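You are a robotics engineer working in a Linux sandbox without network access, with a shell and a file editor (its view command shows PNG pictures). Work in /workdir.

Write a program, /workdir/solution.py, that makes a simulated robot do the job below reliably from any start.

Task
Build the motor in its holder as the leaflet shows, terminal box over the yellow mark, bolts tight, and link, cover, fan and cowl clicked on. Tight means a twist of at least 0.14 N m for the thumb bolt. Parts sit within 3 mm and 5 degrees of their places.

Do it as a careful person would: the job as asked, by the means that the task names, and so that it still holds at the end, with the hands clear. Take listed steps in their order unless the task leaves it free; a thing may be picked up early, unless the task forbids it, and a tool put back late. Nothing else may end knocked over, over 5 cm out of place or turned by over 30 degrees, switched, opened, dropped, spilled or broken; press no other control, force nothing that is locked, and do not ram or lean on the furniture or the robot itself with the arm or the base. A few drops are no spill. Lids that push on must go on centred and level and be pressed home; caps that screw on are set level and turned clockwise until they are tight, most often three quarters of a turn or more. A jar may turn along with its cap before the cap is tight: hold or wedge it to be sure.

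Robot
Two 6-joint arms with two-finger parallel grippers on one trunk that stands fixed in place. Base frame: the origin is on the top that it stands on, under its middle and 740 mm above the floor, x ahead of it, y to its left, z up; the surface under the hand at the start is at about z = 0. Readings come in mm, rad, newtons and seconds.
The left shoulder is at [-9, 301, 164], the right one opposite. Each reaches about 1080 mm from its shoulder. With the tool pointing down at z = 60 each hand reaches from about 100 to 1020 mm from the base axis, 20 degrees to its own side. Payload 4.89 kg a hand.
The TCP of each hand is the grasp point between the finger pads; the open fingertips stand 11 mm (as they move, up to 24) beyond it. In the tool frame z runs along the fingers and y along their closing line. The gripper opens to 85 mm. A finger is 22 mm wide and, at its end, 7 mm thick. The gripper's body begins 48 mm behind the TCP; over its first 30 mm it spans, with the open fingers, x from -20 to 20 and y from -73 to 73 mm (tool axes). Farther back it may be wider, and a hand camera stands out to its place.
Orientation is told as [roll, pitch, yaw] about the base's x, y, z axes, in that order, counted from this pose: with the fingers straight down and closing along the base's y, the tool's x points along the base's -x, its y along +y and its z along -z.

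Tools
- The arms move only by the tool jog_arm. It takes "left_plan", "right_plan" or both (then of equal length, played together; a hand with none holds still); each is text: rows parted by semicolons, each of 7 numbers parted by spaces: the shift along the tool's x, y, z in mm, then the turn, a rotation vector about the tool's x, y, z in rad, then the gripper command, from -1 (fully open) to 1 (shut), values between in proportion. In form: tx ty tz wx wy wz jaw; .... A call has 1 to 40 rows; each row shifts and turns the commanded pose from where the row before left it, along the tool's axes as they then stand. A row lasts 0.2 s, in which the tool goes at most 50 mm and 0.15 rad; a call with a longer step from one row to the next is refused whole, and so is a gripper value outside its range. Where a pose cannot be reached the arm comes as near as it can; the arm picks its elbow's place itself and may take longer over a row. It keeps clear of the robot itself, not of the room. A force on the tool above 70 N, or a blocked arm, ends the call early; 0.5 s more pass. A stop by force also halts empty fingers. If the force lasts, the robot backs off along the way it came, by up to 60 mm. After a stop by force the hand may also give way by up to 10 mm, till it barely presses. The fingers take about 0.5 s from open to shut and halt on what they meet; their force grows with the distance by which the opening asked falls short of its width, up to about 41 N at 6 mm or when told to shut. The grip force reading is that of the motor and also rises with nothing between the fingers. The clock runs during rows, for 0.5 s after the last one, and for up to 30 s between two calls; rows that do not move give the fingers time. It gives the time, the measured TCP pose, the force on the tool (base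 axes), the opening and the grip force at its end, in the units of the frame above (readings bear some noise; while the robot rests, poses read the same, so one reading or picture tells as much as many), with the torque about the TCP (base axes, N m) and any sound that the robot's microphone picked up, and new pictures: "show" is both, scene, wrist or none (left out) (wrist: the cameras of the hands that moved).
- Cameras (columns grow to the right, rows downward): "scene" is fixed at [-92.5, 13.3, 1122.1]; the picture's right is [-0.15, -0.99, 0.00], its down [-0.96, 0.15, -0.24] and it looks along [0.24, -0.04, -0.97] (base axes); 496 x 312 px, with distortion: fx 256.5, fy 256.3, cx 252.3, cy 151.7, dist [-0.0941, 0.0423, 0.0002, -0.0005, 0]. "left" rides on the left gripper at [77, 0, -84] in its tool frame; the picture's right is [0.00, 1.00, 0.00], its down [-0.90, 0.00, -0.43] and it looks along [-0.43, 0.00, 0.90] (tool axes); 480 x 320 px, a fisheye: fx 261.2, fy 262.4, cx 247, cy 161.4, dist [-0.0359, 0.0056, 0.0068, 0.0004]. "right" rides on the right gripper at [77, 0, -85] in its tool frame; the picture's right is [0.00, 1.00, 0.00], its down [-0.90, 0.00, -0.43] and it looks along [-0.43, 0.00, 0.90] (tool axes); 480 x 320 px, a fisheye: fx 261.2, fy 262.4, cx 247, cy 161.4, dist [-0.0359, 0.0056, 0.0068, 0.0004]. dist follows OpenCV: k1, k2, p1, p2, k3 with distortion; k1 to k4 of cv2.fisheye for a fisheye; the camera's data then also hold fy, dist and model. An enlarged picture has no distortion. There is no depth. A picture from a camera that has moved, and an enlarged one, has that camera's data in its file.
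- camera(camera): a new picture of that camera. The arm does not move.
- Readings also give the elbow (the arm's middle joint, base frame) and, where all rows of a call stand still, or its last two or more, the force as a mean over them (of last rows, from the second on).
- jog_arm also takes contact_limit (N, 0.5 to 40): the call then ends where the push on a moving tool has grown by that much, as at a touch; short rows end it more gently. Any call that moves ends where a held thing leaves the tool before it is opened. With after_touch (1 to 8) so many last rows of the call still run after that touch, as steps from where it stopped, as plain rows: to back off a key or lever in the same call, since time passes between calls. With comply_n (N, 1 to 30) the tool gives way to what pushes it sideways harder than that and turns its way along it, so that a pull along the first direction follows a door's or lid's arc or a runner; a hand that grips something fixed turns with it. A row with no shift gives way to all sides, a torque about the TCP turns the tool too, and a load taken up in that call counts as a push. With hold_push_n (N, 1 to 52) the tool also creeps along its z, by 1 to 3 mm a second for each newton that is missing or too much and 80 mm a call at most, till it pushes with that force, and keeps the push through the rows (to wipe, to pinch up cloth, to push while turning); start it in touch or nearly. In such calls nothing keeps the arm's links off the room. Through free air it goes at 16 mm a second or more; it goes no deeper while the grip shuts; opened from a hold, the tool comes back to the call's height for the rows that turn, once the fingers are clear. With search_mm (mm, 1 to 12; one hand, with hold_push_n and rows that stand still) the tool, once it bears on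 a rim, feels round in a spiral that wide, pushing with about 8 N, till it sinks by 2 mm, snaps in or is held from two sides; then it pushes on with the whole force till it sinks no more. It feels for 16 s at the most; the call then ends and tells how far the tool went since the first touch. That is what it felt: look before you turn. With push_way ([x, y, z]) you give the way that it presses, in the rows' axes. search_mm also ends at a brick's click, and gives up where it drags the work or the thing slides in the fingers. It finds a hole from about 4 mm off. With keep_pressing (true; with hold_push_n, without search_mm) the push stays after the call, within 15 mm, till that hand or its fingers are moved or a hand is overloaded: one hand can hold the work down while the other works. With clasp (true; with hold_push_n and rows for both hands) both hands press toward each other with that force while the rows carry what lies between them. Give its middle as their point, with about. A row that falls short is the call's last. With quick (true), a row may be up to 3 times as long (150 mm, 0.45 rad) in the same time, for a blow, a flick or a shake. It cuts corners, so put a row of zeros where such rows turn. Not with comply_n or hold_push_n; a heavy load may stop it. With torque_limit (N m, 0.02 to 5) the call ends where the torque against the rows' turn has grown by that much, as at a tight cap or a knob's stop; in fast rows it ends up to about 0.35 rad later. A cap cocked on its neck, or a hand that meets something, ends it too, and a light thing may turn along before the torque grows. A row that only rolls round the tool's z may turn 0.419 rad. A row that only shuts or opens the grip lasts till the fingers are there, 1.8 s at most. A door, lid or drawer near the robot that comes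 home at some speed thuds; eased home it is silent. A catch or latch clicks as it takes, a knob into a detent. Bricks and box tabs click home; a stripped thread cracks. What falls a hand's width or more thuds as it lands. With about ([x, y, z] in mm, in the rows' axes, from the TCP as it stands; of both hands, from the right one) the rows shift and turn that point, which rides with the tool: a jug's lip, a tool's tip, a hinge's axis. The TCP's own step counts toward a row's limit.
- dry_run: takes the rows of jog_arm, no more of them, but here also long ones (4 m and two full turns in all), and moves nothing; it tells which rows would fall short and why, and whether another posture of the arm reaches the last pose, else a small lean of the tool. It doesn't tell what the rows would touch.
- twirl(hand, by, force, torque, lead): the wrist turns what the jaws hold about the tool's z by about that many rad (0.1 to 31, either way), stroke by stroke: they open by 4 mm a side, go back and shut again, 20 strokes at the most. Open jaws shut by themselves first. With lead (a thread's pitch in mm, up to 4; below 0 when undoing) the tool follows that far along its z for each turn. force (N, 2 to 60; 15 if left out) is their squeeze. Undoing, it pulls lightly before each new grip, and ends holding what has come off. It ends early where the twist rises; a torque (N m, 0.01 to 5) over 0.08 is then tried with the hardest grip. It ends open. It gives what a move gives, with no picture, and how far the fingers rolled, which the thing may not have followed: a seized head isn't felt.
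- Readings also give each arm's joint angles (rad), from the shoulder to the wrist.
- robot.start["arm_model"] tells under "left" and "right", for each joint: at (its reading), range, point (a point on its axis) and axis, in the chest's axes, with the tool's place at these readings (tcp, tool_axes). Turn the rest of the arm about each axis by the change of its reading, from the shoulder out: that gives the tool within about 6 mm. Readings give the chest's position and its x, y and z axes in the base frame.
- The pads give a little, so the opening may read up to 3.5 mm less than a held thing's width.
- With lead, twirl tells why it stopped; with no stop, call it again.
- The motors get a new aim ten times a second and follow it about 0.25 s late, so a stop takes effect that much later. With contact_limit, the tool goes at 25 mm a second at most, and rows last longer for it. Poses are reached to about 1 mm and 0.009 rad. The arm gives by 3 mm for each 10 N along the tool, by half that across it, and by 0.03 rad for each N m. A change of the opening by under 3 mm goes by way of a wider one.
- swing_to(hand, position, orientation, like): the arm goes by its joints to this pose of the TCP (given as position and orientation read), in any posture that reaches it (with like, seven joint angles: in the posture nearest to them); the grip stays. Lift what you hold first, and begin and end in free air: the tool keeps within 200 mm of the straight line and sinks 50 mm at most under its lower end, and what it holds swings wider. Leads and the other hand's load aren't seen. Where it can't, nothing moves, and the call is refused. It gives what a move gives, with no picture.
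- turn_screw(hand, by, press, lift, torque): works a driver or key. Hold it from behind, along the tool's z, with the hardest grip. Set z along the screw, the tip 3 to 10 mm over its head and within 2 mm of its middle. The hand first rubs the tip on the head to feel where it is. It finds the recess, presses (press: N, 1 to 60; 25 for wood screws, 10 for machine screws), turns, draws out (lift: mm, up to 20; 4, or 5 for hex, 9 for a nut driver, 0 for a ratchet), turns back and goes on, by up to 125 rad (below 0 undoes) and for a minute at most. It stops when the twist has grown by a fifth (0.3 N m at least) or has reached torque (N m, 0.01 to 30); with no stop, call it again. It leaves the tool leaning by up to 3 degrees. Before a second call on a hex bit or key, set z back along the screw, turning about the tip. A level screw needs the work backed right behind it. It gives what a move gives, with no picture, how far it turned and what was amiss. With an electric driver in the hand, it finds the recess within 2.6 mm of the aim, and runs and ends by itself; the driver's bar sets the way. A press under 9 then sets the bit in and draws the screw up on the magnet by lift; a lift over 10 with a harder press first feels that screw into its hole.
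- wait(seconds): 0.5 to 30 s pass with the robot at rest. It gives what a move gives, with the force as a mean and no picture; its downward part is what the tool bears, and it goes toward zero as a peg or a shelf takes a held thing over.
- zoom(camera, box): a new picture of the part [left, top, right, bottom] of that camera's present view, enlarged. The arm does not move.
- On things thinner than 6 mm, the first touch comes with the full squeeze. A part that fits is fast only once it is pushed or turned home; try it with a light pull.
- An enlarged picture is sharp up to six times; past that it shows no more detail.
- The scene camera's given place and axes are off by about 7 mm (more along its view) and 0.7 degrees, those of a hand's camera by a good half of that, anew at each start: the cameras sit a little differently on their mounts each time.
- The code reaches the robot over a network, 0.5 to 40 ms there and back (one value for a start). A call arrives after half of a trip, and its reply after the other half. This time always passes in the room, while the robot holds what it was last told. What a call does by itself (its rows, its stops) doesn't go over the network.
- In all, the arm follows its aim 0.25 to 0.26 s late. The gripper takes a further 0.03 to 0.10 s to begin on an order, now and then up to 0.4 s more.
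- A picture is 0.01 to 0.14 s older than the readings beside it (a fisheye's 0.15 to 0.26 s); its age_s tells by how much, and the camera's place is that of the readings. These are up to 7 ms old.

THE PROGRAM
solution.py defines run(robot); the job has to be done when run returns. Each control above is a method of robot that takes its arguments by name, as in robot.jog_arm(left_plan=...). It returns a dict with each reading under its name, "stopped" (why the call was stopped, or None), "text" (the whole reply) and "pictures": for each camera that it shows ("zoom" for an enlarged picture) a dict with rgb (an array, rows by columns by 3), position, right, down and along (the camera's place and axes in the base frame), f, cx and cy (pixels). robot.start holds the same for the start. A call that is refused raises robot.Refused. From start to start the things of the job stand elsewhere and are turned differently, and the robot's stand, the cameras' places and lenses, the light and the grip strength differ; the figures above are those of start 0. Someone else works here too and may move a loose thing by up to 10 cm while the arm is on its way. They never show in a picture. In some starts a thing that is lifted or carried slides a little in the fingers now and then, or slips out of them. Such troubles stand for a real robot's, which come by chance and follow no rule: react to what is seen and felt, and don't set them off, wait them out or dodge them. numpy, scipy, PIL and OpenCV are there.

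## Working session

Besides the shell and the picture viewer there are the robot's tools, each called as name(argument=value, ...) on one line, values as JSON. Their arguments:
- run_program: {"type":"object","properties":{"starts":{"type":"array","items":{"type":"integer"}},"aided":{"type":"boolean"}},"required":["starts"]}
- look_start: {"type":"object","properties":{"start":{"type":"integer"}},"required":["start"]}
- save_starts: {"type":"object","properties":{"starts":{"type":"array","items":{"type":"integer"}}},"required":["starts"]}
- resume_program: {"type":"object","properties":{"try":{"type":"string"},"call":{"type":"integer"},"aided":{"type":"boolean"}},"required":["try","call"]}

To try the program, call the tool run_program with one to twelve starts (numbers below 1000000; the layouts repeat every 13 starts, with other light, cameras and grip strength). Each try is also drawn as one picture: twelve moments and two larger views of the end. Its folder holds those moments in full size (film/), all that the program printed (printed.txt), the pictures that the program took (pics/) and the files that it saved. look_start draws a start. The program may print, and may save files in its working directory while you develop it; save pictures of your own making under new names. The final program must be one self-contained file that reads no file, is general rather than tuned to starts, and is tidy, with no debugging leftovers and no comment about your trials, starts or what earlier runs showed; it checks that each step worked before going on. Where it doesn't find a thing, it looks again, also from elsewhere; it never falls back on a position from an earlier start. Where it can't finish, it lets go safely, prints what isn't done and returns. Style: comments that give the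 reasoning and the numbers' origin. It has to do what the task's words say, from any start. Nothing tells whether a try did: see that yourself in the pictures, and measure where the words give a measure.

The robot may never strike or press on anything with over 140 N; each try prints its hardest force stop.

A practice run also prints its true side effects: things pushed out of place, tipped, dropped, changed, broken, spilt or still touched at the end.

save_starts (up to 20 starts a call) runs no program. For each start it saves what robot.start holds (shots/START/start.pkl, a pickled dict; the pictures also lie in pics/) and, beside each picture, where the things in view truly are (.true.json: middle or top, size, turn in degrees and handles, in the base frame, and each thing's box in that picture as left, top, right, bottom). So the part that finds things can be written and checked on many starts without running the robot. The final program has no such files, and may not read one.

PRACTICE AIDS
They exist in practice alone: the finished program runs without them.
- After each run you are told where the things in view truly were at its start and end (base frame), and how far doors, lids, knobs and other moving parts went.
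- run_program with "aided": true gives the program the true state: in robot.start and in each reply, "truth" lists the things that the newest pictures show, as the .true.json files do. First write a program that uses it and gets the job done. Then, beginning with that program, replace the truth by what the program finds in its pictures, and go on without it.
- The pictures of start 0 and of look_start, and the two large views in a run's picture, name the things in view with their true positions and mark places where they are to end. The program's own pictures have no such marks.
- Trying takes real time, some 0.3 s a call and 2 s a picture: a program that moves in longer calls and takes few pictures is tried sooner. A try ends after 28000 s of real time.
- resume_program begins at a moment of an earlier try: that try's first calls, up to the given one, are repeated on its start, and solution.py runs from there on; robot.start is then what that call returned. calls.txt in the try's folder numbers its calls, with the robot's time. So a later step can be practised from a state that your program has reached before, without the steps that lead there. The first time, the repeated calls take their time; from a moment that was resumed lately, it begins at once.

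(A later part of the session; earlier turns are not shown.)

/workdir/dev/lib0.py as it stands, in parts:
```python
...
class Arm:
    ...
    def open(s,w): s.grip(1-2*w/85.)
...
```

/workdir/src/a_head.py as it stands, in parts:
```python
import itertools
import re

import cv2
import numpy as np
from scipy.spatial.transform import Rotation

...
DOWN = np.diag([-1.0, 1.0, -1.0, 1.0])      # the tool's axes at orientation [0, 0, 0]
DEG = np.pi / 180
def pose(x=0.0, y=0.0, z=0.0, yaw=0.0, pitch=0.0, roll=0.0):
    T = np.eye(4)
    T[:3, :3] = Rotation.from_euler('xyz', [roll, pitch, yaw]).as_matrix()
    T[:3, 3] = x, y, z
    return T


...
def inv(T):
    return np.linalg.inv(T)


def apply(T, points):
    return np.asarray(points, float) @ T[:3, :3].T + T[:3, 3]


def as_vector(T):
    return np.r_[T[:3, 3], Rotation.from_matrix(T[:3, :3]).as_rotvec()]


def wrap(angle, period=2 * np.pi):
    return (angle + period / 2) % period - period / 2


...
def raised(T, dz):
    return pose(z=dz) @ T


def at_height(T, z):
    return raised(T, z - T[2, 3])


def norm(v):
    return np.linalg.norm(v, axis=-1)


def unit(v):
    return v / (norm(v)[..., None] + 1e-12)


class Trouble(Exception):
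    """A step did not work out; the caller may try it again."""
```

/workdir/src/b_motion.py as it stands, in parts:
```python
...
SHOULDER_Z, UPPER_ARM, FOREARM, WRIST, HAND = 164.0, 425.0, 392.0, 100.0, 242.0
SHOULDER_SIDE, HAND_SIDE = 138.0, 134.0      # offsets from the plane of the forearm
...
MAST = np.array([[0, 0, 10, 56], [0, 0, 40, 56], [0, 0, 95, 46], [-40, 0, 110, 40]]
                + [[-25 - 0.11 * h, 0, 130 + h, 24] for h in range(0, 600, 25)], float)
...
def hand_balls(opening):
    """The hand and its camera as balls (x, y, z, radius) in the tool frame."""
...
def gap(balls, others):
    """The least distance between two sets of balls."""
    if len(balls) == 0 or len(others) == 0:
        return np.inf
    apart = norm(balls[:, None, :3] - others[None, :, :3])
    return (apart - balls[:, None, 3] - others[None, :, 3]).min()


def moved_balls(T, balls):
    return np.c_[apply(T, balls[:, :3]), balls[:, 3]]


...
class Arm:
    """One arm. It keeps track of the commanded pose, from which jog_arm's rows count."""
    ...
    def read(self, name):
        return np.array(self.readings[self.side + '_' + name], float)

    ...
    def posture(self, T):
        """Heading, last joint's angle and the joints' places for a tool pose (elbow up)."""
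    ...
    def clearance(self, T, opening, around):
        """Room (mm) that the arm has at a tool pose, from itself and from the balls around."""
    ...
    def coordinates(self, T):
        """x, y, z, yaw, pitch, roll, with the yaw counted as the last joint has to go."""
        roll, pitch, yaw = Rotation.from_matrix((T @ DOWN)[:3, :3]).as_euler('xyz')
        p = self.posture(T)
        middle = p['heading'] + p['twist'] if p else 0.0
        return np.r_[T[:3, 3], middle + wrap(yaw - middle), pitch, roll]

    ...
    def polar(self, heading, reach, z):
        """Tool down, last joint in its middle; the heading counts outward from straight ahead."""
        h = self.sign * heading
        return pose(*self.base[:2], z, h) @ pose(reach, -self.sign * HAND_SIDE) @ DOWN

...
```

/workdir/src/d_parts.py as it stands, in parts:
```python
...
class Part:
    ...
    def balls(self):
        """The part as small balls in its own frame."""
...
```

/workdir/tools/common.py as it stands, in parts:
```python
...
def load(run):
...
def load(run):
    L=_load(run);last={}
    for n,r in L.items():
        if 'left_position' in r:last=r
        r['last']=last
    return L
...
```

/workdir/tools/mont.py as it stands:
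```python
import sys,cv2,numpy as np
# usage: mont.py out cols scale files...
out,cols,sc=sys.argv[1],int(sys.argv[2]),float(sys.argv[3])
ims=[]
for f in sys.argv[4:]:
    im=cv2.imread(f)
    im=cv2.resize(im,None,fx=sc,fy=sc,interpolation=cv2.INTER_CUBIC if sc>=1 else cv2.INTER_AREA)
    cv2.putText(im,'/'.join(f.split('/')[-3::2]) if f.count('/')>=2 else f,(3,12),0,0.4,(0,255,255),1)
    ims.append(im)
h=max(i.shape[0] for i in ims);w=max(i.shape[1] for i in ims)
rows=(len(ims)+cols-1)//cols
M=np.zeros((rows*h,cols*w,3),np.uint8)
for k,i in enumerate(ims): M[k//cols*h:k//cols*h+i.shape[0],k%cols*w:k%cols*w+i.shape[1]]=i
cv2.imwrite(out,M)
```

run_program(starts=[2,11], aided=true)

```text
start 2: the program ran to its end; ended at 30 s after 471 calls; force stops 0; side effects: none; picture: runs/020_start2/film.png
truly, at the start (base frame, mm): drive shield middle [5.0, 111.0, 9.0], turned -87.0 degrees; ball bearing middle [280.0, 269.0, 17.0], turned -75.0 degrees; small stator middle [187.0, 140.0, 20.0], turned -55.0 degrees; rotor middle [306.0, -216.0, 58.0], turned -106.0 degrees; spacer sleeve middle [381.0, 295.0, 18.0], turned -75.0 degrees; ball bearing middle [330.0, 282.0, 17.0], turned -75.0 degrees; rear shield middle [28.0, -182.0, 13.0], turned -113.0 degrees; thumb bolt middle [322.0, -162.0, 42.0], turned -106.0 degrees; thumb bolt middle [290.0, -270.0, 42.0], turned -106.0 degrees; delta link middle [123.0, 303.0, 10.0], turned -51.0 degrees; terminal cover middle [144.0, 248.0, 13.0], turned -73.0 degrees; fan middle [131.0, -174.0, 9.0], turned -76.0 degrees; fan cowl middle [239.0, -375.0, 13.0], turned -94.0 degrees; safety goggles middle [528.0, -490.0, 37.0], turned -105.0 degrees; leaflet middle [514.0, -26.0, 133.0], turned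 -92.0 degrees
truly, at the end (base frame, mm): drive shield middle [5.0, 111.0, 9.0], turned -87.0 degrees; ball bearing middle [280.0, 269.0, 17.0], turned -75.0 degrees; small stator middle [187.0, 140.0, 20.0], turned -55.0 degrees; rotor middle [306.0, -216.0, 58.0], turned -106.0 degrees; spacer sleeve middle [381.0, 295.0, 18.0], turned -75.0 degrees; ball bearing middle [330.0, 282.0, 17.0], turned -75.0 degrees; rear shield middle [28.0, -182.0, 13.0], turned -113.0 degrees; thumb bolt middle [322.0, -162.0, 42.0], turned -106.0 degrees; thumb bolt middle [290.0, -270.0, 42.0], turned -106.0 degrees; delta link middle [123.0, 303.0, 10.0], turned -51.0 degrees; terminal cover middle [144.0, 248.0, 13.0], turned -73.0 degrees; fan middle [131.0, -174.0, 9.0], turned -76.0 degrees; fan cowl middle [239.0, -375.0, 13.0], turned -94.0 degrees
T0 1797952286.4013572
T1 1797952425.722785
T2 1797952450.7210152
real time 164 cpu 2

start 11: the program ran to its end; ended at 36 s after 471 calls; force stops 0; side effects: none; picture: runs/020_start11/film.png
truly, at the start (base frame, mm): drive shield middle [258.0, -54.0, 9.0], turned 126.0 degrees; ball bearing middle [87.0, -173.0, 17.0], turned 95.0 degrees; small stator middle [114.0, -50.0, 20.0], turned 99.0 degrees; rotor middle [4.0, 207.0, 58.0], turned 83.0 degrees; spacer sleeve middle [-17.0, -183.0, 18.0], turned 95.0 degrees; ball bearing middle [35.0, -178.0, 17.0], turned 95.0 degrees; rear shield middle [286.0, 276.0, 13.0], turned 73.0 degrees; thumb bolt middle [-3.0, 151.0, 42.0], turned 83.0 degrees; thumb bolt middle [11.0, 262.0, 42.0], turned 83.0 degrees; delta link middle [216.0, -212.0, 10.0], turned 104.0 degrees; terminal cover middle [209.0, -164.0, 13.0], turned 93.0 degrees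; fan middle [160.0, 277.0, 9.0], turned 120.0 degrees; fan cowl middle [228.0, 441.0, 13.0], turned 111.0 degrees
truly, at the end (base frame, mm): drive shield middle [258.0, -54.0, 9.0], turned 126.0 degrees; ball bearing middle [87.0, -173.0, 17.0], turned 95.0 degrees; small stator middle [114.0, -50.0, 20.0], turned 99.0 degrees; rotor middle [4.0, 207.0, 58.0], turned 83.0 degrees; spacer sleeve middle [-17.0, -183.0, 18.0], turned 95.0 degrees; ball bearing middle [35.0, -178.0, 17.0], turned 95.0 degrees; rear shield middle [286.0, 276.0, 13.0], turned 73.0 degrees; thumb bolt middle [-3.0, 151.0, 42.0], turned 83.0 degrees; thumb bolt middle [11.0, 262.0, 42.0], turned 83.0 degrees; delta link middle [216.0, -212.0, 10.0], turned 104.0 degrees; terminal cover middle [209.0, -164.0, 13.0], turned 93.0 degrees; fan middle [160.0, 277.0, 9.0], turned 120.0 degrees; fan cowl middle [228.0, 441.0, 13.0], turned 111.0 degrees
T0 1797952286.4007192
T1 1797952433.7829022
T2 1797952457.2374742
real time 171 cpu 2
```

```bash
cd /workdir; ls runs | tail -2; python3 tools/mont.py tmp/a.png 4 0.75 $(ls runs/020*/pics/*.png | grep -v 000_) $(ls runs/021*/pics/*.png | grep -v 000_ | head -6)
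```

```text
020_start11
020_start2ls: cannot access 'runs/021*/pics/*.png': No such file or directory
```

View /workdir/tmp/a.png

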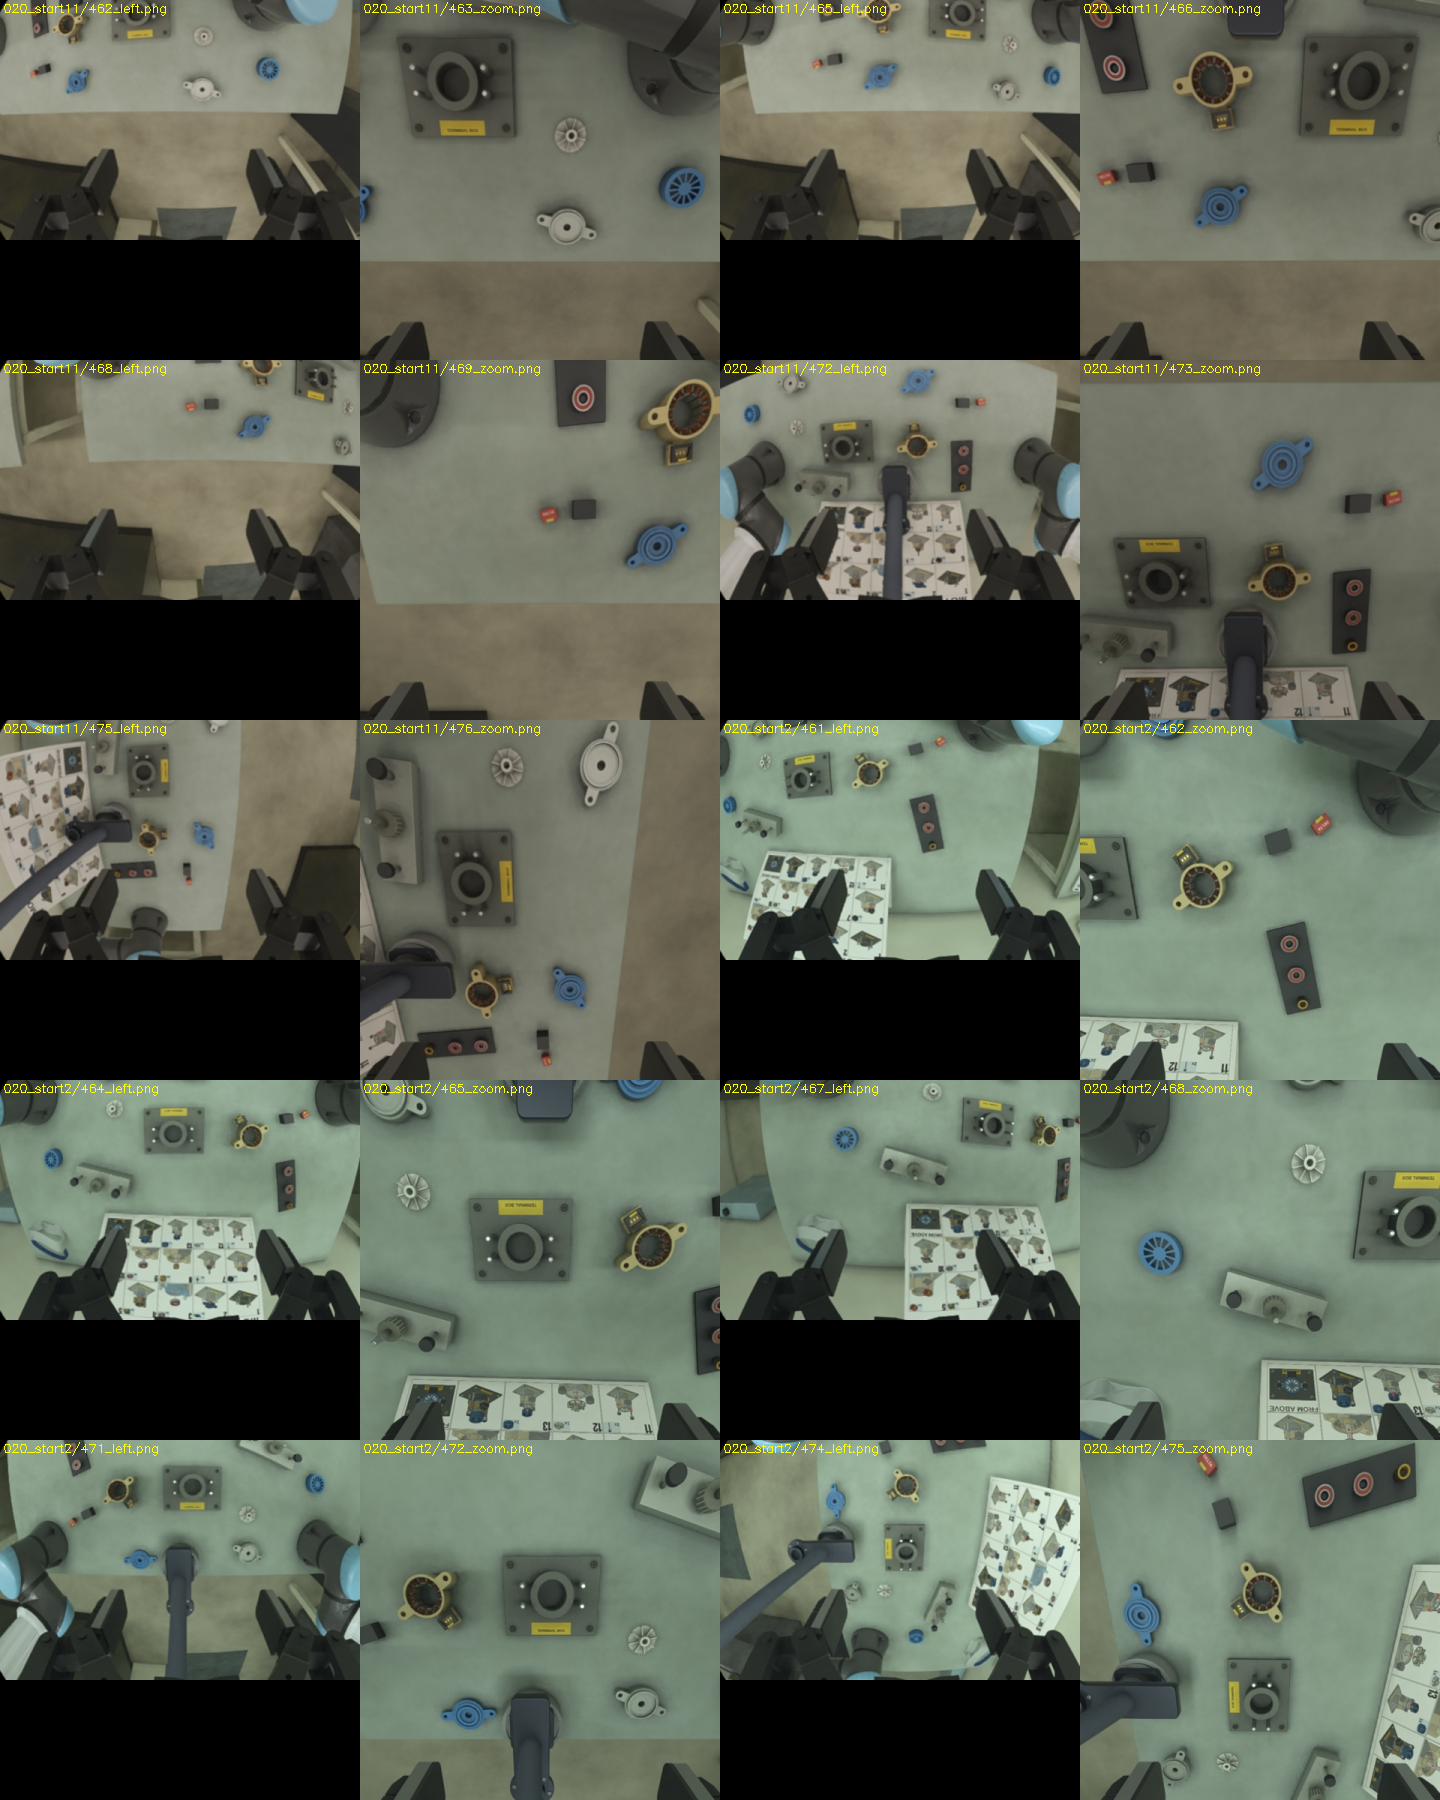

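```bash
cd /workdir && cat > tmp/dry.py <<'E'
exec(open('/workdir/tools/common.py').read())
import collections
D=[]
for f in glob.glob('/workdir/runs/020*/dry.pkl'): D+=pickle.load(open(f,'rb'))
S=pickle.load(open('/workdir/shots/1/start.pkl','rb'))
L=Arm(None,'left',S);Q=Arm(None,'right',S);Q.aim=Q.polar(-100*DEG,200,620)
B=[];FREE=[];why=collections.Counter()
for ps,t in D:
    m=re.findall(r'row (\d): (.*?); short by ([\d.]+) mm and ([\d.]+)',t)
    if not m:
        why[t[:40]]+=1;FREE+=[ps[-1],ps[-2]];continue
    r,w,d,a=m[0];why[(int(r)==len(ps),w[:70])]+=1
    if int(r)==len(ps) and float(a)<.01:
        u=unit((ps[-1]-ps[-2])[:3,3]);B.append((pose(*(-u*float(d)))@ps[-1],w))
if __name__=='__main__':
  for k,v in why.most_common():print(v,k)
  rows=[]
  for T,w in B:
    p=L.posture(T)
    if p is None: rows.append(('none',w[-20:],0));continue
    hand=moved_balls(T,hand_balls(85));ob=Q.balls()
    g={'span':p['span']-153,'hand-own':gap(hand,p['upper']),'hand-mast':gap(hand,MAST),'elbow-mast':gap(p['lower'][:4],MAST),'upper-mast':gap(p['upper'],MAST),'wrist-mast':gap(p['lower'][4:],MAST),'hand-oth':gap(hand,ob),'low-oth':gap(p['lower'],ob)}
    k=min(g,key=g.get);rows.append((k,w[-20:],g[k]))
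  for key in sorted(set(r[:2] for r in rows)):
    v=np.array([r[2] for r in rows if r[:2]==key]);print(key,len(v),np.percentile(v,[0,10,50,90,100]).round())
E
python3 tmp/dry.py
```

```text
490 (True, "the arm would meet the robot's body")
246 every row is in reach
74 (True, 'the arm would meet the other arm')
40 (False, "the arm would meet the robot's body")
19 (False, 'joint 3 at its end (1 is at the shoulder)')
14 (False, 'joint 6 at its end (1 is at the shoulder)')
7 (True, "the arm can't take that pose from this posture")
7 (True, 'joint 6 at its end (1 is at the shoulder)')
3 (False, "the arm can't take that pose from this posture")
('elbow-mast', ' is at the shoulder)') 1 [124. 124. 124. 124. 124.]
('elbow-mast', 'd meet the other arm') 8 [-22. -18.  -8.   4.   5.]
('elbow-mast', "eet the robot's body") 13 [-70. -54.  -0.  24.  31.]
('hand-mast', "eet the robot's body") 153 [-36. -17.  -8.   3.  12.]
('hand-oth', 'd meet the other arm') 65 [-14.  -4.   5.  15.  24.]
('hand-oth', "eet the robot's body") 35 [ 4. 13. 23. 33. 37.]
('hand-own', ' is at the shoulder)') 1 [91. 91. 91. 91. 91.]
('hand-own', "eet the robot's body") 112 [-9.  9. 17. 24. 29.]
('none', ' is at the shoulder)') 2 [0. 0. 0. 0. 0.]
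('none', 'd meet the other arm') 1 [0. 0. 0. 0. 0.]
('none', "eet the robot's body") 5 [0. 0. 0. 0. 0.]
('none', 'se from this posture') 7 [0. 0. 0. 0. 0.]
('span', ' is at the shoulder)') 2 [25. 32. 59. 87. 94.]
('span', "eet the robot's body") 110 [-5. -2.  0.  2. 11.]
('wrist-mast', "eet the robot's body") 61 [-40. -28. -11.   8.  15.]
```

```bash
cd /workdir && cat > tmp/dry2.py <<'E'
__name__='x'
exec(open('/workdir/tmp/dry.py').read())
from scipy.optimize import least_squares
def joints(A,T):
    along=T[:3,2];kn=T[:3,3]-HAND*along;dx,dy=(kn-A.base)[:2];reach=np.hypot(dx,dy)
    if reach<HAND_SIDE+10:return None
    h=np.arctan2(dy,dx)+A.sign*np.arcsin(HAND_SIDE/reach);out=np.array([np.cos(h),np.sin(h),0]);side=A.sign*np.array([out[1],-out[0],0])
    link=unit(A.sign*np.cross(side,along));wr=kn-WRIST*link-HAND_SIDE*side
    r,z=(wr-A.base)@out,wr[2]-SHOULDER_Z;span=np.hypot(r,z)
    if not 100<span<810:return None
    lift=np.arctan2(z,r)+np.arccos((UPPER_ARM**2+span**2-FOREARM**2)/(2*UPPER_ARM*span))
    el=A.base+UPPER_ARM*(np.cos(lift)*out+[0,0,np.sin(lift)])
    return np.array([A.base,side,el,wr,link,kn,[span,0,0]])
FR=list(FREE)
for ps,t in D:
    m=re.findall(r'row (\d): (.*?); short by ([\d.]+) mm and ([\d.]+)',t)
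    if m and (int(m[0][0])<len(ps) or 'meet' not in m[0][1]):continue
    d=(ps[-1]-ps[-2])[:3,3];l=norm(d)-(float(m[0][2]) if m else 0)
    for b in (15,40,80,130):
        if l>b:FR.append(pose(*(unit(d)*(l-b)))@ps[-2])
Bd=[T for T,w in B if 'meet' in w and joints(L,T) is not None];FR=[T for T in FR if joints(L,T) is not None and L.clearance(T,85,np.r_[MAST,Q.balls()])<45]
Ts=np.array(Bd+FR);Jn=np.array([joints(L,T) for T in Ts]);nb=len(Bd);print(nb,len(FR))
JQ=joints(Q,Q.aim)[None]
def segd(a,b,c,d):
    u=b-a;v=d-c;w=a-c;A=(u*u).sum(-1)+1e-6;Bb=(u*v).sum(-1);C=(v*v).sum(-1)+1e-6;Dd=(u*w).sum(-1);E=(v*w).sum(-1)
    s=np.clip((Bb*E-C*Dd)/(A*C-Bb*Bb+1e-9),0,1);t=np.clip((Bb*s+E)/C,0,1);s=np.clip((Bb*t-Dd)/A,0,1)
    return norm(w+s[...,None]*u-t[...,None]*v)
P0=dict(fr=56,fz=40,bx0=10,bx1=-40,bz=100,br=44,px=-25,ps=-66,pr=24,flz=-10,flr=95,colr=72,shr=66,shx=15,upr=52,elr=62,elx=10,far=42,w1r=45,w2b=15,w2r=45,bodr=42,bz0=-85,cx=80,cz=-98,cr=24,ky=52,kz=-60,kr=21,fy=50,fzz=0,fir=12,span=153)
K=list(P0)
def parts(x):
    globals().update({'_'+k:v for k,v in zip(K,x)})
    V=lambda *a:np.array(a,float)
    mast=[(V(0,0,0),V(0,0,_fz),_fr),(V(_bx0,0,_bz),V(_bx1,0,_bz),_br),(V(_px,0,130),V(_px+_ps,0,730),_pr)]
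    def up(J):
        b,s,e=J[:,0],J[:,1],J[:,2];f=b*[1,1,0]
        return [(f+[0,0,_flz],f+[0,0,_flz],_flr),(f,b,_colr),(b,b+(138+_shx)*s,_shr),(b+138*s,e+138*s,_upr)]
    def low(J):
        b,s,e,w,l,k=[J[:,i] for i in range(6)]
        return [(e+(138+_elx)*s,e,_elr),(e,w,_far),(w,w+134*s,_w1r),(w+134*s-_w2b*l,k,_w2r)]
    def hand(Ts):
        H=lambda *p:Ts[:,:3,:3]@V(*p)+Ts[:,:3,3]
        return [(H(0,0,_bz0),H(0,0,-255),_bodr),(H(_cx,0,_cz),H(30,0,-120),_cr),(H(0,_ky,_kz),H(0,-_ky,_kz),_kr)]+[(H(0,s*_fy,_fzz),H(0,s*(_ky+8),_kz+10),_fir) for s in (-1,1)]
    g=lambda A,Bs:np.min([segd(a,b,c,d)-r-q for a,b,r in A for c,d,q in Bs],0)
    h=hand(Ts);l=low(Jn);o=up(JQ)+low(JQ)+hand(Q.aim[None])
    return np.array([Jn[:,6,0]-_span,g(h+l[3:],up(Jn)),g(h,mast),g(l[:2]+up(Jn)[3:],mast),g(l[2:],mast),g(h,o),g(l,o)])
x0=np.array([P0[k] for k in K],float)
def res(x):
    c=parts(x).min(0);return np.r_[c[:nb],np.minimum(c[nb:],0),(x-x0)*.15]
r=least_squares(res,x0,loss='soft_l1',f_scale=2,max_nfev=40)
print({k:round(v) for k,v in zip(K,r.x)})
p=parts(r.x);c=p.min(0);k=p.argmin(0)
for i,n in enumerate('span own hand-mast elbow-mast wrist-mast hand-oth low-oth'.split()):
    v=c[:nb][k[:nb]==i];f=c[nb:][k[nb:]==i]
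    if len(v):print(n,len(v),np.percentile(v,[0,5,50,95,100]).round(),'free min',f.min().round() if len(f) else None)
E
time python3 tmp/dry2.py
```

```text
557 1669
{'fr': 45, 'fz': 22, 'bx0': 5, 'bx1': -38, 'bz': 86, 'br': 23, 'px': -8, 'ps': -140, 'pr': 13, 'flz': 19, 'flr': 98, 'colr': 61, 'shr': 74, 'shx': 9, 'upr': 12, 'elr': 19, 'elx': 8, 'far': 51, 'w1r': 42, 'w2b': 27, 'w2r': 44, 'bodr': 49, 'bz0': -58, 'cx': 84, 'cz': -107, 'cr': 23, 'ky': 58, 'kz': -58, 'kr': 23, 'fy': 42, 'fzz': 2, 'fir': 21, 'span': 153}
span 103 [-5. -3.  0.  2.  7.] free min -2.0
own 124 [-17.  -5.   1.   9.  10.] free min -2.0
hand-mast 151 [-11.  -4.   0.   8.  13.] free min -1.0
elbow-mast 3 [-8. -7.  0. 28. 31.] free min -0.0
wrist-mast 62 [-3. -1.  0.  2.  3.] free min -4.0
hand-oth 114 [-13. -10.  -1.   7.  15.] free min -6.0
real	0m40.558s
user	0m42.393s
sys	0m0.211s
```

```bash
cd /workdir && cat >> tmp/dry2.py <<'E'
E
python3 - <<'E'
s=open('/workdir/tmp/dry2.py').read()
s=s.replace("(x-x0)*.15]","(x-x0)*W]").replace("def res(x):","W=np.array([30 if k in 'ky kz kr fy fzz fir cx cz cr'.split() else 1 if k in 'upr elr elx far bodr bz0'.split() else .15 for k in K])\ndef res(x):").replace("ps=-66","ps=-120").replace("flz=-10,flr=95","flz=15,flr=102")
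s+='''
for i in np.argsort(-abs(c[:nb]))[:8]: print(k[i],c[i].round(),L.coordinates(Ts[i])*[1,1,1,57.3,57.3,57.3])
Ts=np.array([pose(183.5,-324.5,46.6,-90*DEG)@DOWN,pose(221,-331,35,-11*DEG)@DOWN,pose(9,-135,138,-90*DEG)@DOWN,pose(9,134,21,-91*DEG)@DOWN]);Jn=np.array([joints(L,T) for T in Ts]);print(parts(r.x).T.round())
'''
exec(s)
E
```

```text
557 1669
{'fr': 51, 'fz': 28, 'bx0': -3, 'bx1': -67, 'bz': 77, 'br': 38, 'px': -5, 'ps': -142, 'pr': 16, 'flz': 16, 'flr': 107, 'colr': 76, 'shr': 81, 'shx': 14, 'upr': 36, 'elr': 36, 'elx': 0, 'far': 44, 'w1r': 34, 'w2b': 28, 'w2r': 38, 'bodr': 45, 'bz0': -75, 'cx': 80, 'cz': -98, 'cr': 20, 'ky': 52, 'kz': -60, 'kr': 21, 'fy': 50, 'fzz': 0, 'fir': 12, 'span': 153}
span 99 [-5. -3.  0.  2.  7.] free min -2.0
own 126 [-21.  -8.   1.  11.  14.] free min -6.0
hand-mast 149 [-9. -4.  0. 10. 12.] free min -2.0
elbow-mast 5 [-30. -29.  -2.   8.   9.] free min -14.0
wrist-mast 64 [-4. -2. -0.  2.  7.] free min -2.0
hand-oth 114 [-16. -12.  -1.   9.  14.] free min -9.0
3 -30.0 [285.    410.302 180.    -14.021 -15.001   0.   ]
3 -25.0 [207.    409.068 250.    -84.455   0.      0.   ]
1 -21.0 [154.    341.078  25.    -30.695  30.002   0.   ]
1 -18.0 [105.403 303.     50.    -59.972  30.002   0.   ]
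1 -17.0 [188.    388.551  50.      1.299  30.002   0.   ]
5 -16.0 [ 213.    -335.813   50.    -125.327   30.002    0.   ]
5 -16.0 [ 210.    -364.672   50.      57.113  -30.002   -0.   ]
5 -16.0 [ 250.997 -347.37    24.    -149.352   30.002    0.   ]
[[502. 293. 256.  94. 216.   5.  81.]
 [513. 293. 291.  99. 242.  36.  97.]
 [338. 275.  31. 125.  -1. 168. 219.]
 [ 33.  44.  53. 243.  87. 410. 446.]]
```

```bash
cd /workdir && mkdir -p old && cp -r src old/src_a && cat > src/b_motion.py <<'E'
# ---------------------------------------------------------------------------
# The arms: kinematics, clearance and moves
# ---------------------------------------------------------------------------

# Link lengths, read from robot.start["arm_model"].
SHOULDER_Z, UPPER_ARM, FOREARM, WRIST, HAND = 164.0, 425.0, 392.0, 100.0, 242.0
SHOULDER_SIDE, HAND_SIDE = 138.0, 134.0      # offsets from the plane of the forearm
STIFFNESS = 2.7                              # N for each mm that the tool is told to go too far

# The robot is modelled by balls (x, y, z, radius), sized so that they touch within about 10 mm
# of where dry_run refuses. These are the camera mast between the arms: foot, bracket and pole.
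MAST = np.array([[0, 0, 5, 51], [0, 0, 28, 51], [-3, 0, 77, 38], [-35, 0, 77, 38], [-67, 0, 77, 38]]
                + [[-5 - 0.235 * h, 0, 130 + h, 16] for h in range(0, 600, 20)], float)


def tip_reach(opening):
    """How far the fingertips stand beyond the TCP: they swing on 57 mm links."""
    return np.sqrt(57.0 ** 2 - (opening / 2 - 5.4) ** 2) - 32.6


def hand_balls(opening):
    """The hand and its camera in the tool frame."""
    half, tip = opening / 2, tip_reach(opening)
    balls = [[0, 0, -80, 40], [0, 0, -115, 45], [0, 0, -150, 45], [0, 0, -185, 45],
             [0, 0, -220, 45], [0, 0, -255, 45], [80, 0, -98, 22], [52, 0, -112, 22]]
    for s in (-1, 1):
        balls += [[x, s * (half + 3.5), tip - z, 4] for x in (-7, 0, 7) for z in (3.5, 10, 17)]
        balls += [[0, s * (half + 8), tip - 30, 11], [0, s * (half + 14), tip - 52, 17],
                  [0, s * (42 + half / 4), -61, 21]]
    return np.array(balls, float)


def gap(balls, others):
    """The least distance between two sets of balls."""
    return (cdist(balls[:, :3], others[:, :3]) - balls[:, 3:] - others[:, 3]).min()


def moved_balls(T, balls):
    return np.column_stack([apply(T, balls[:, :3]), balls[:, 3]])


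def ball_chain(a, b, radius, count):
    return np.append(a, radius) + np.outer(np.arange(count) / (count - 1), np.append(b - a, 0))


class Arm:
    """One arm. It keeps track of the commanded pose (aim), from which jog_arm's rows count."""

    def __init__(self, robot, side, readings):
        self.robot, self.side, self.readings = robot, side, readings
        self.sign = 1 if side == 'left' else -1
        self.base = np.array([60.0, 420.0 * self.sign, SHOULDER_Z])
        self.aim = self.measured()
        self.opening = 85.0         # as commanded
        self.mount = None           # the camera's pose in the tool frame, once calibrated
        self.heard = ''

    # Readings

    def read(self, name):
        return np.array(self.readings[self.side + '_' + name], float)

    def measured(self):
        roll, pitch, yaw = self.read('orientation')
        return pose(*self.read('position'), yaw, pitch, roll) @ DOWN

    def width(self):
        return float(self.read('grip_width'))

    def call(self, tool, **arguments):
        reply = getattr(self.robot, tool)(**arguments)
        self.readings.update(reply)
        self.heard += str(reply.get('heard', ''))
        return reply

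    # Geometry

    def posture(self, T):
        """For a tool pose, elbow up: the arm's heading, its last joint's angle (twist), the
        wrist's distance from the shoulder (span) and the links' balls. None if out of reach."""
        along = T[:3, 2]
        knuckle = T[:3, 3] - HAND * along
        dx, dy = (knuckle - self.base)[:2]
        reach = np.hypot(dx, dy)
        if reach < HAND_SIDE + 10:
            return None
        heading = np.arctan2(dy, dx) + self.sign * np.arcsin(HAND_SIDE / reach)
        out = np.array([np.cos(heading), np.sin(heading), 0])
        side = self.sign * np.array([out[1], -out[0], 0])
        link = unit(self.sign * np.cross(side, along))
        wrist = knuckle - WRIST * link - HAND_SIDE * side
        r, z = (wrist - self.base) @ out, wrist[2] - SHOULDER_Z
        span = np.hypot(r, z)
        if not 100 < span < UPPER_ARM + FOREARM - 10:
            return None
        lift = np.arctan2(z, r) + np.arccos(
            (UPPER_ARM ** 2 + span ** 2 - FOREARM ** 2) / (2 * UPPER_ARM * span))
        elbow = self.base + UPPER_ARM * (np.cos(lift) * out + [0, 0, np.sin(lift)])
        offset = SHOULDER_SIDE * side
        upper = np.vstack([[*self.base[:2], 16, 105], ball_chain(self.base * [1, 1, 0], self.base, 76, 5),
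                           ball_chain(self.base, self.base + 1.1 * offset, 80, 5),
                           ball_chain(self.base + offset, elbow + offset, 45, 12)])
        lower = np.vstack([ball_chain(elbow + offset, elbow, 50, 4), ball_chain(elbow, wrist, 43, 12),
                           ball_chain(wrist, knuckle - WRIST * link, 36, 6),
                           ball_chain(knuckle - (WRIST + 28) * link, knuckle, 39, 6)])
        twist = np.arctan2(np.cross(link, T[:3, 0]) @ along, -link @ T[:3, 0])
        return dict(heading=heading, twist=twist, span=span, upper=upper, lower=lower)

    def balls(self, T):
        p = self.posture(T)
        return np.vstack([p['upper'], p['lower'], moved_balls(T, hand_balls(85))])

    def clearance(self, T, hand, around):
        """The room (mm) that arm and hand have at a tool pose, from the arm itself and from the
        balls around. The last joint ends at 175 degrees; dry_run stops the span at 153 mm."""
        p = self.posture(T)
        if p is None or abs(p['twist']) > 168 * DEG or abs(p['heading']) > 165 * DEG:
            return -100.0
        hand = moved_balls(T, hand)
        return min(p['span'] - 153, gap(hand, p['upper']), gap(np.vstack([hand, p['lower']]), around))

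    def coordinates(self, T):
        """x, y, z, yaw, pitch, roll, with the yaw counted as the last joint has to go."""
        roll, pitch, yaw = Rotation.from_matrix((T @ DOWN)[:3, :3]).as_euler('xyz')
        p = self.posture(T)
        middle = p['heading'] + p['twist'] if p else 0.0
        return np.r_[T[:3, 3], middle + wrap(yaw - middle), pitch, roll]

    def path(self, targets, step=45.0, turn=0.14):
        """The poses of the rows that lead from the aim through the targets in straight lines."""
        poses, a = [], self.coordinates(self.aim)
        for b in map(self.coordinates, targets):
            n = int(np.ceil(max(norm((b - a)[:3]) / step, np.abs(b - a)[3:].sum() / turn) - 1e-6))
            poses += [pose(*(a + (b - a) * i / n)) @ DOWN for i in range(1, n + 1)]
            a = b
        return poses or [self.aim]

    def polar(self, heading, reach, z):
        """Tool down, last joint in its middle; the heading counts outward from straight ahead."""
        return pose(*self.base[:2], z, self.sign * heading) @ pose(reach, -self.sign * HAND_SIDE) @ DOWN

    def parking_way(self):
        """Up, then round the base toward the mast: that turns the shoulder, which stands out
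        sideways, to the back and leaves the table about this arm's foot to the other arm."""
        return [self.polar(-heading * DEG, 300 - heading, 620) for heading in (50, 67, 84, 100)]

    # Moves

    def plan(self, poses):
        jaw = np.clip(1 - self.opening / 42.5, -1, 1)
        rows = [np.r_[as_vector(inv(a) @ b), jaw] for a, b in zip([self.aim] + poses, poses)]
        return {self.side + '_plan': ';'.join(' '.join('%.5f' % v for v in row) for row in rows)}

    def can_go(self, targets):
        try:
            reply = self.robot.dry_run(**self.plan(self.path(targets, 400, 0.7)))
        except self.robot.Refused:
            return False
        return 'fall short' not in reply['text']

    def follow(self, poses, **options):
        """Jog through the poses. Gives why it stopped, or None; after a stop or a push the
        commanded pose is where the tool got to."""
        for i in range(0, len(poses), 40):
            rows = poses[i:i + 40]
            reply = self.call('jog_arm', **self.plan(rows), **options)
            stop = reply['stopped'] or ('out of reach' if 'out of reach' in reply['text'] else None)
            self.aim = self.measured() if stop or 'hold_push_n' in options else rows[-1]
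            if stop and 'left the tool' in stop:
                raise Trouble('it slipped out of the fingers')
            if stop:
                return stop
        return None

    def move(self, *targets, step=45.0):
        """Go through free air; a last row that stands still lets the arm catch up."""
        poses = self.path(targets, step)
        stop = self.follow(poses + poses[-1:])
        if norm((self.measured() - targets[-1])[:3, 3]) > 6:
            self.aim = self.measured()
            raise Trouble('the %s arm did not get there (%s)' % (self.side, stop))

    def settle(self, T):
        """Go to T exactly. Part of the error is a drift of the aim and part is drawn anew at each
        approach (0.6 mm), so only 60 % of it is corrected at a time."""
        self.move(T, step=15)
        for _ in range(3):
            error = (self.measured() - T)[:3, 3]
            if norm(error[:2]) < 0.65:
                break
            self.aim = pose(*(0.6 * error)) @ self.aim
            self.move(raised(T, 2), T)

    def lower(self, T, step=1.6):
        """Go to T at 8 mm/s, where a touch on steel stays gentle. True if it touched."""
        return self.follow(self.path([T], step), contact_limit=6) is not None

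    def press(self, force):
        """Push down with about this force and ease off again. Gives how far the tool sank."""
        before = self.measured()[2, 3]
        self.follow(self.path([raised(self.aim, -force / STIFFNESS)], 1.3))
        self.follow([at_height(self.aim, self.measured()[2, 3])])
        return before - self.measured()[2, 3]

    def set_opening(self, opening):
        self.opening = opening
        self.follow([self.aim])


E
python3 - <<'E'
s=open('/workdir/src/a_head.py').read()
s=s.replace("import itertools\nimport re\n","import itertools\n").replace("from scipy.spatial.transform","from scipy.spatial.distance import cdist\nfrom scipy.spatial.transform")
open('/workdir/src/a_head.py','w').write(s)
E
ls runs/*/log.pkl
```

```text
runs/004_start1/log.pkl
runs/005_start1/log.pkl
runs/009_start1/log.pkl
runs/010_start1/log.pkl
runs/011_start1/log.pkl
runs/012_start1/log.pkl
runs/013_start1/log.pkl
runs/014_start1/log.pkl
runs/015_start1/log.pkl
runs/016_start1/log.pkl
runs/017_start1/log.pkl
runs/018_start1/log.pkl
runs/019_start1/log.pkl
runs/020_start11/log.pkl
runs/020_start2/log.pkl
```

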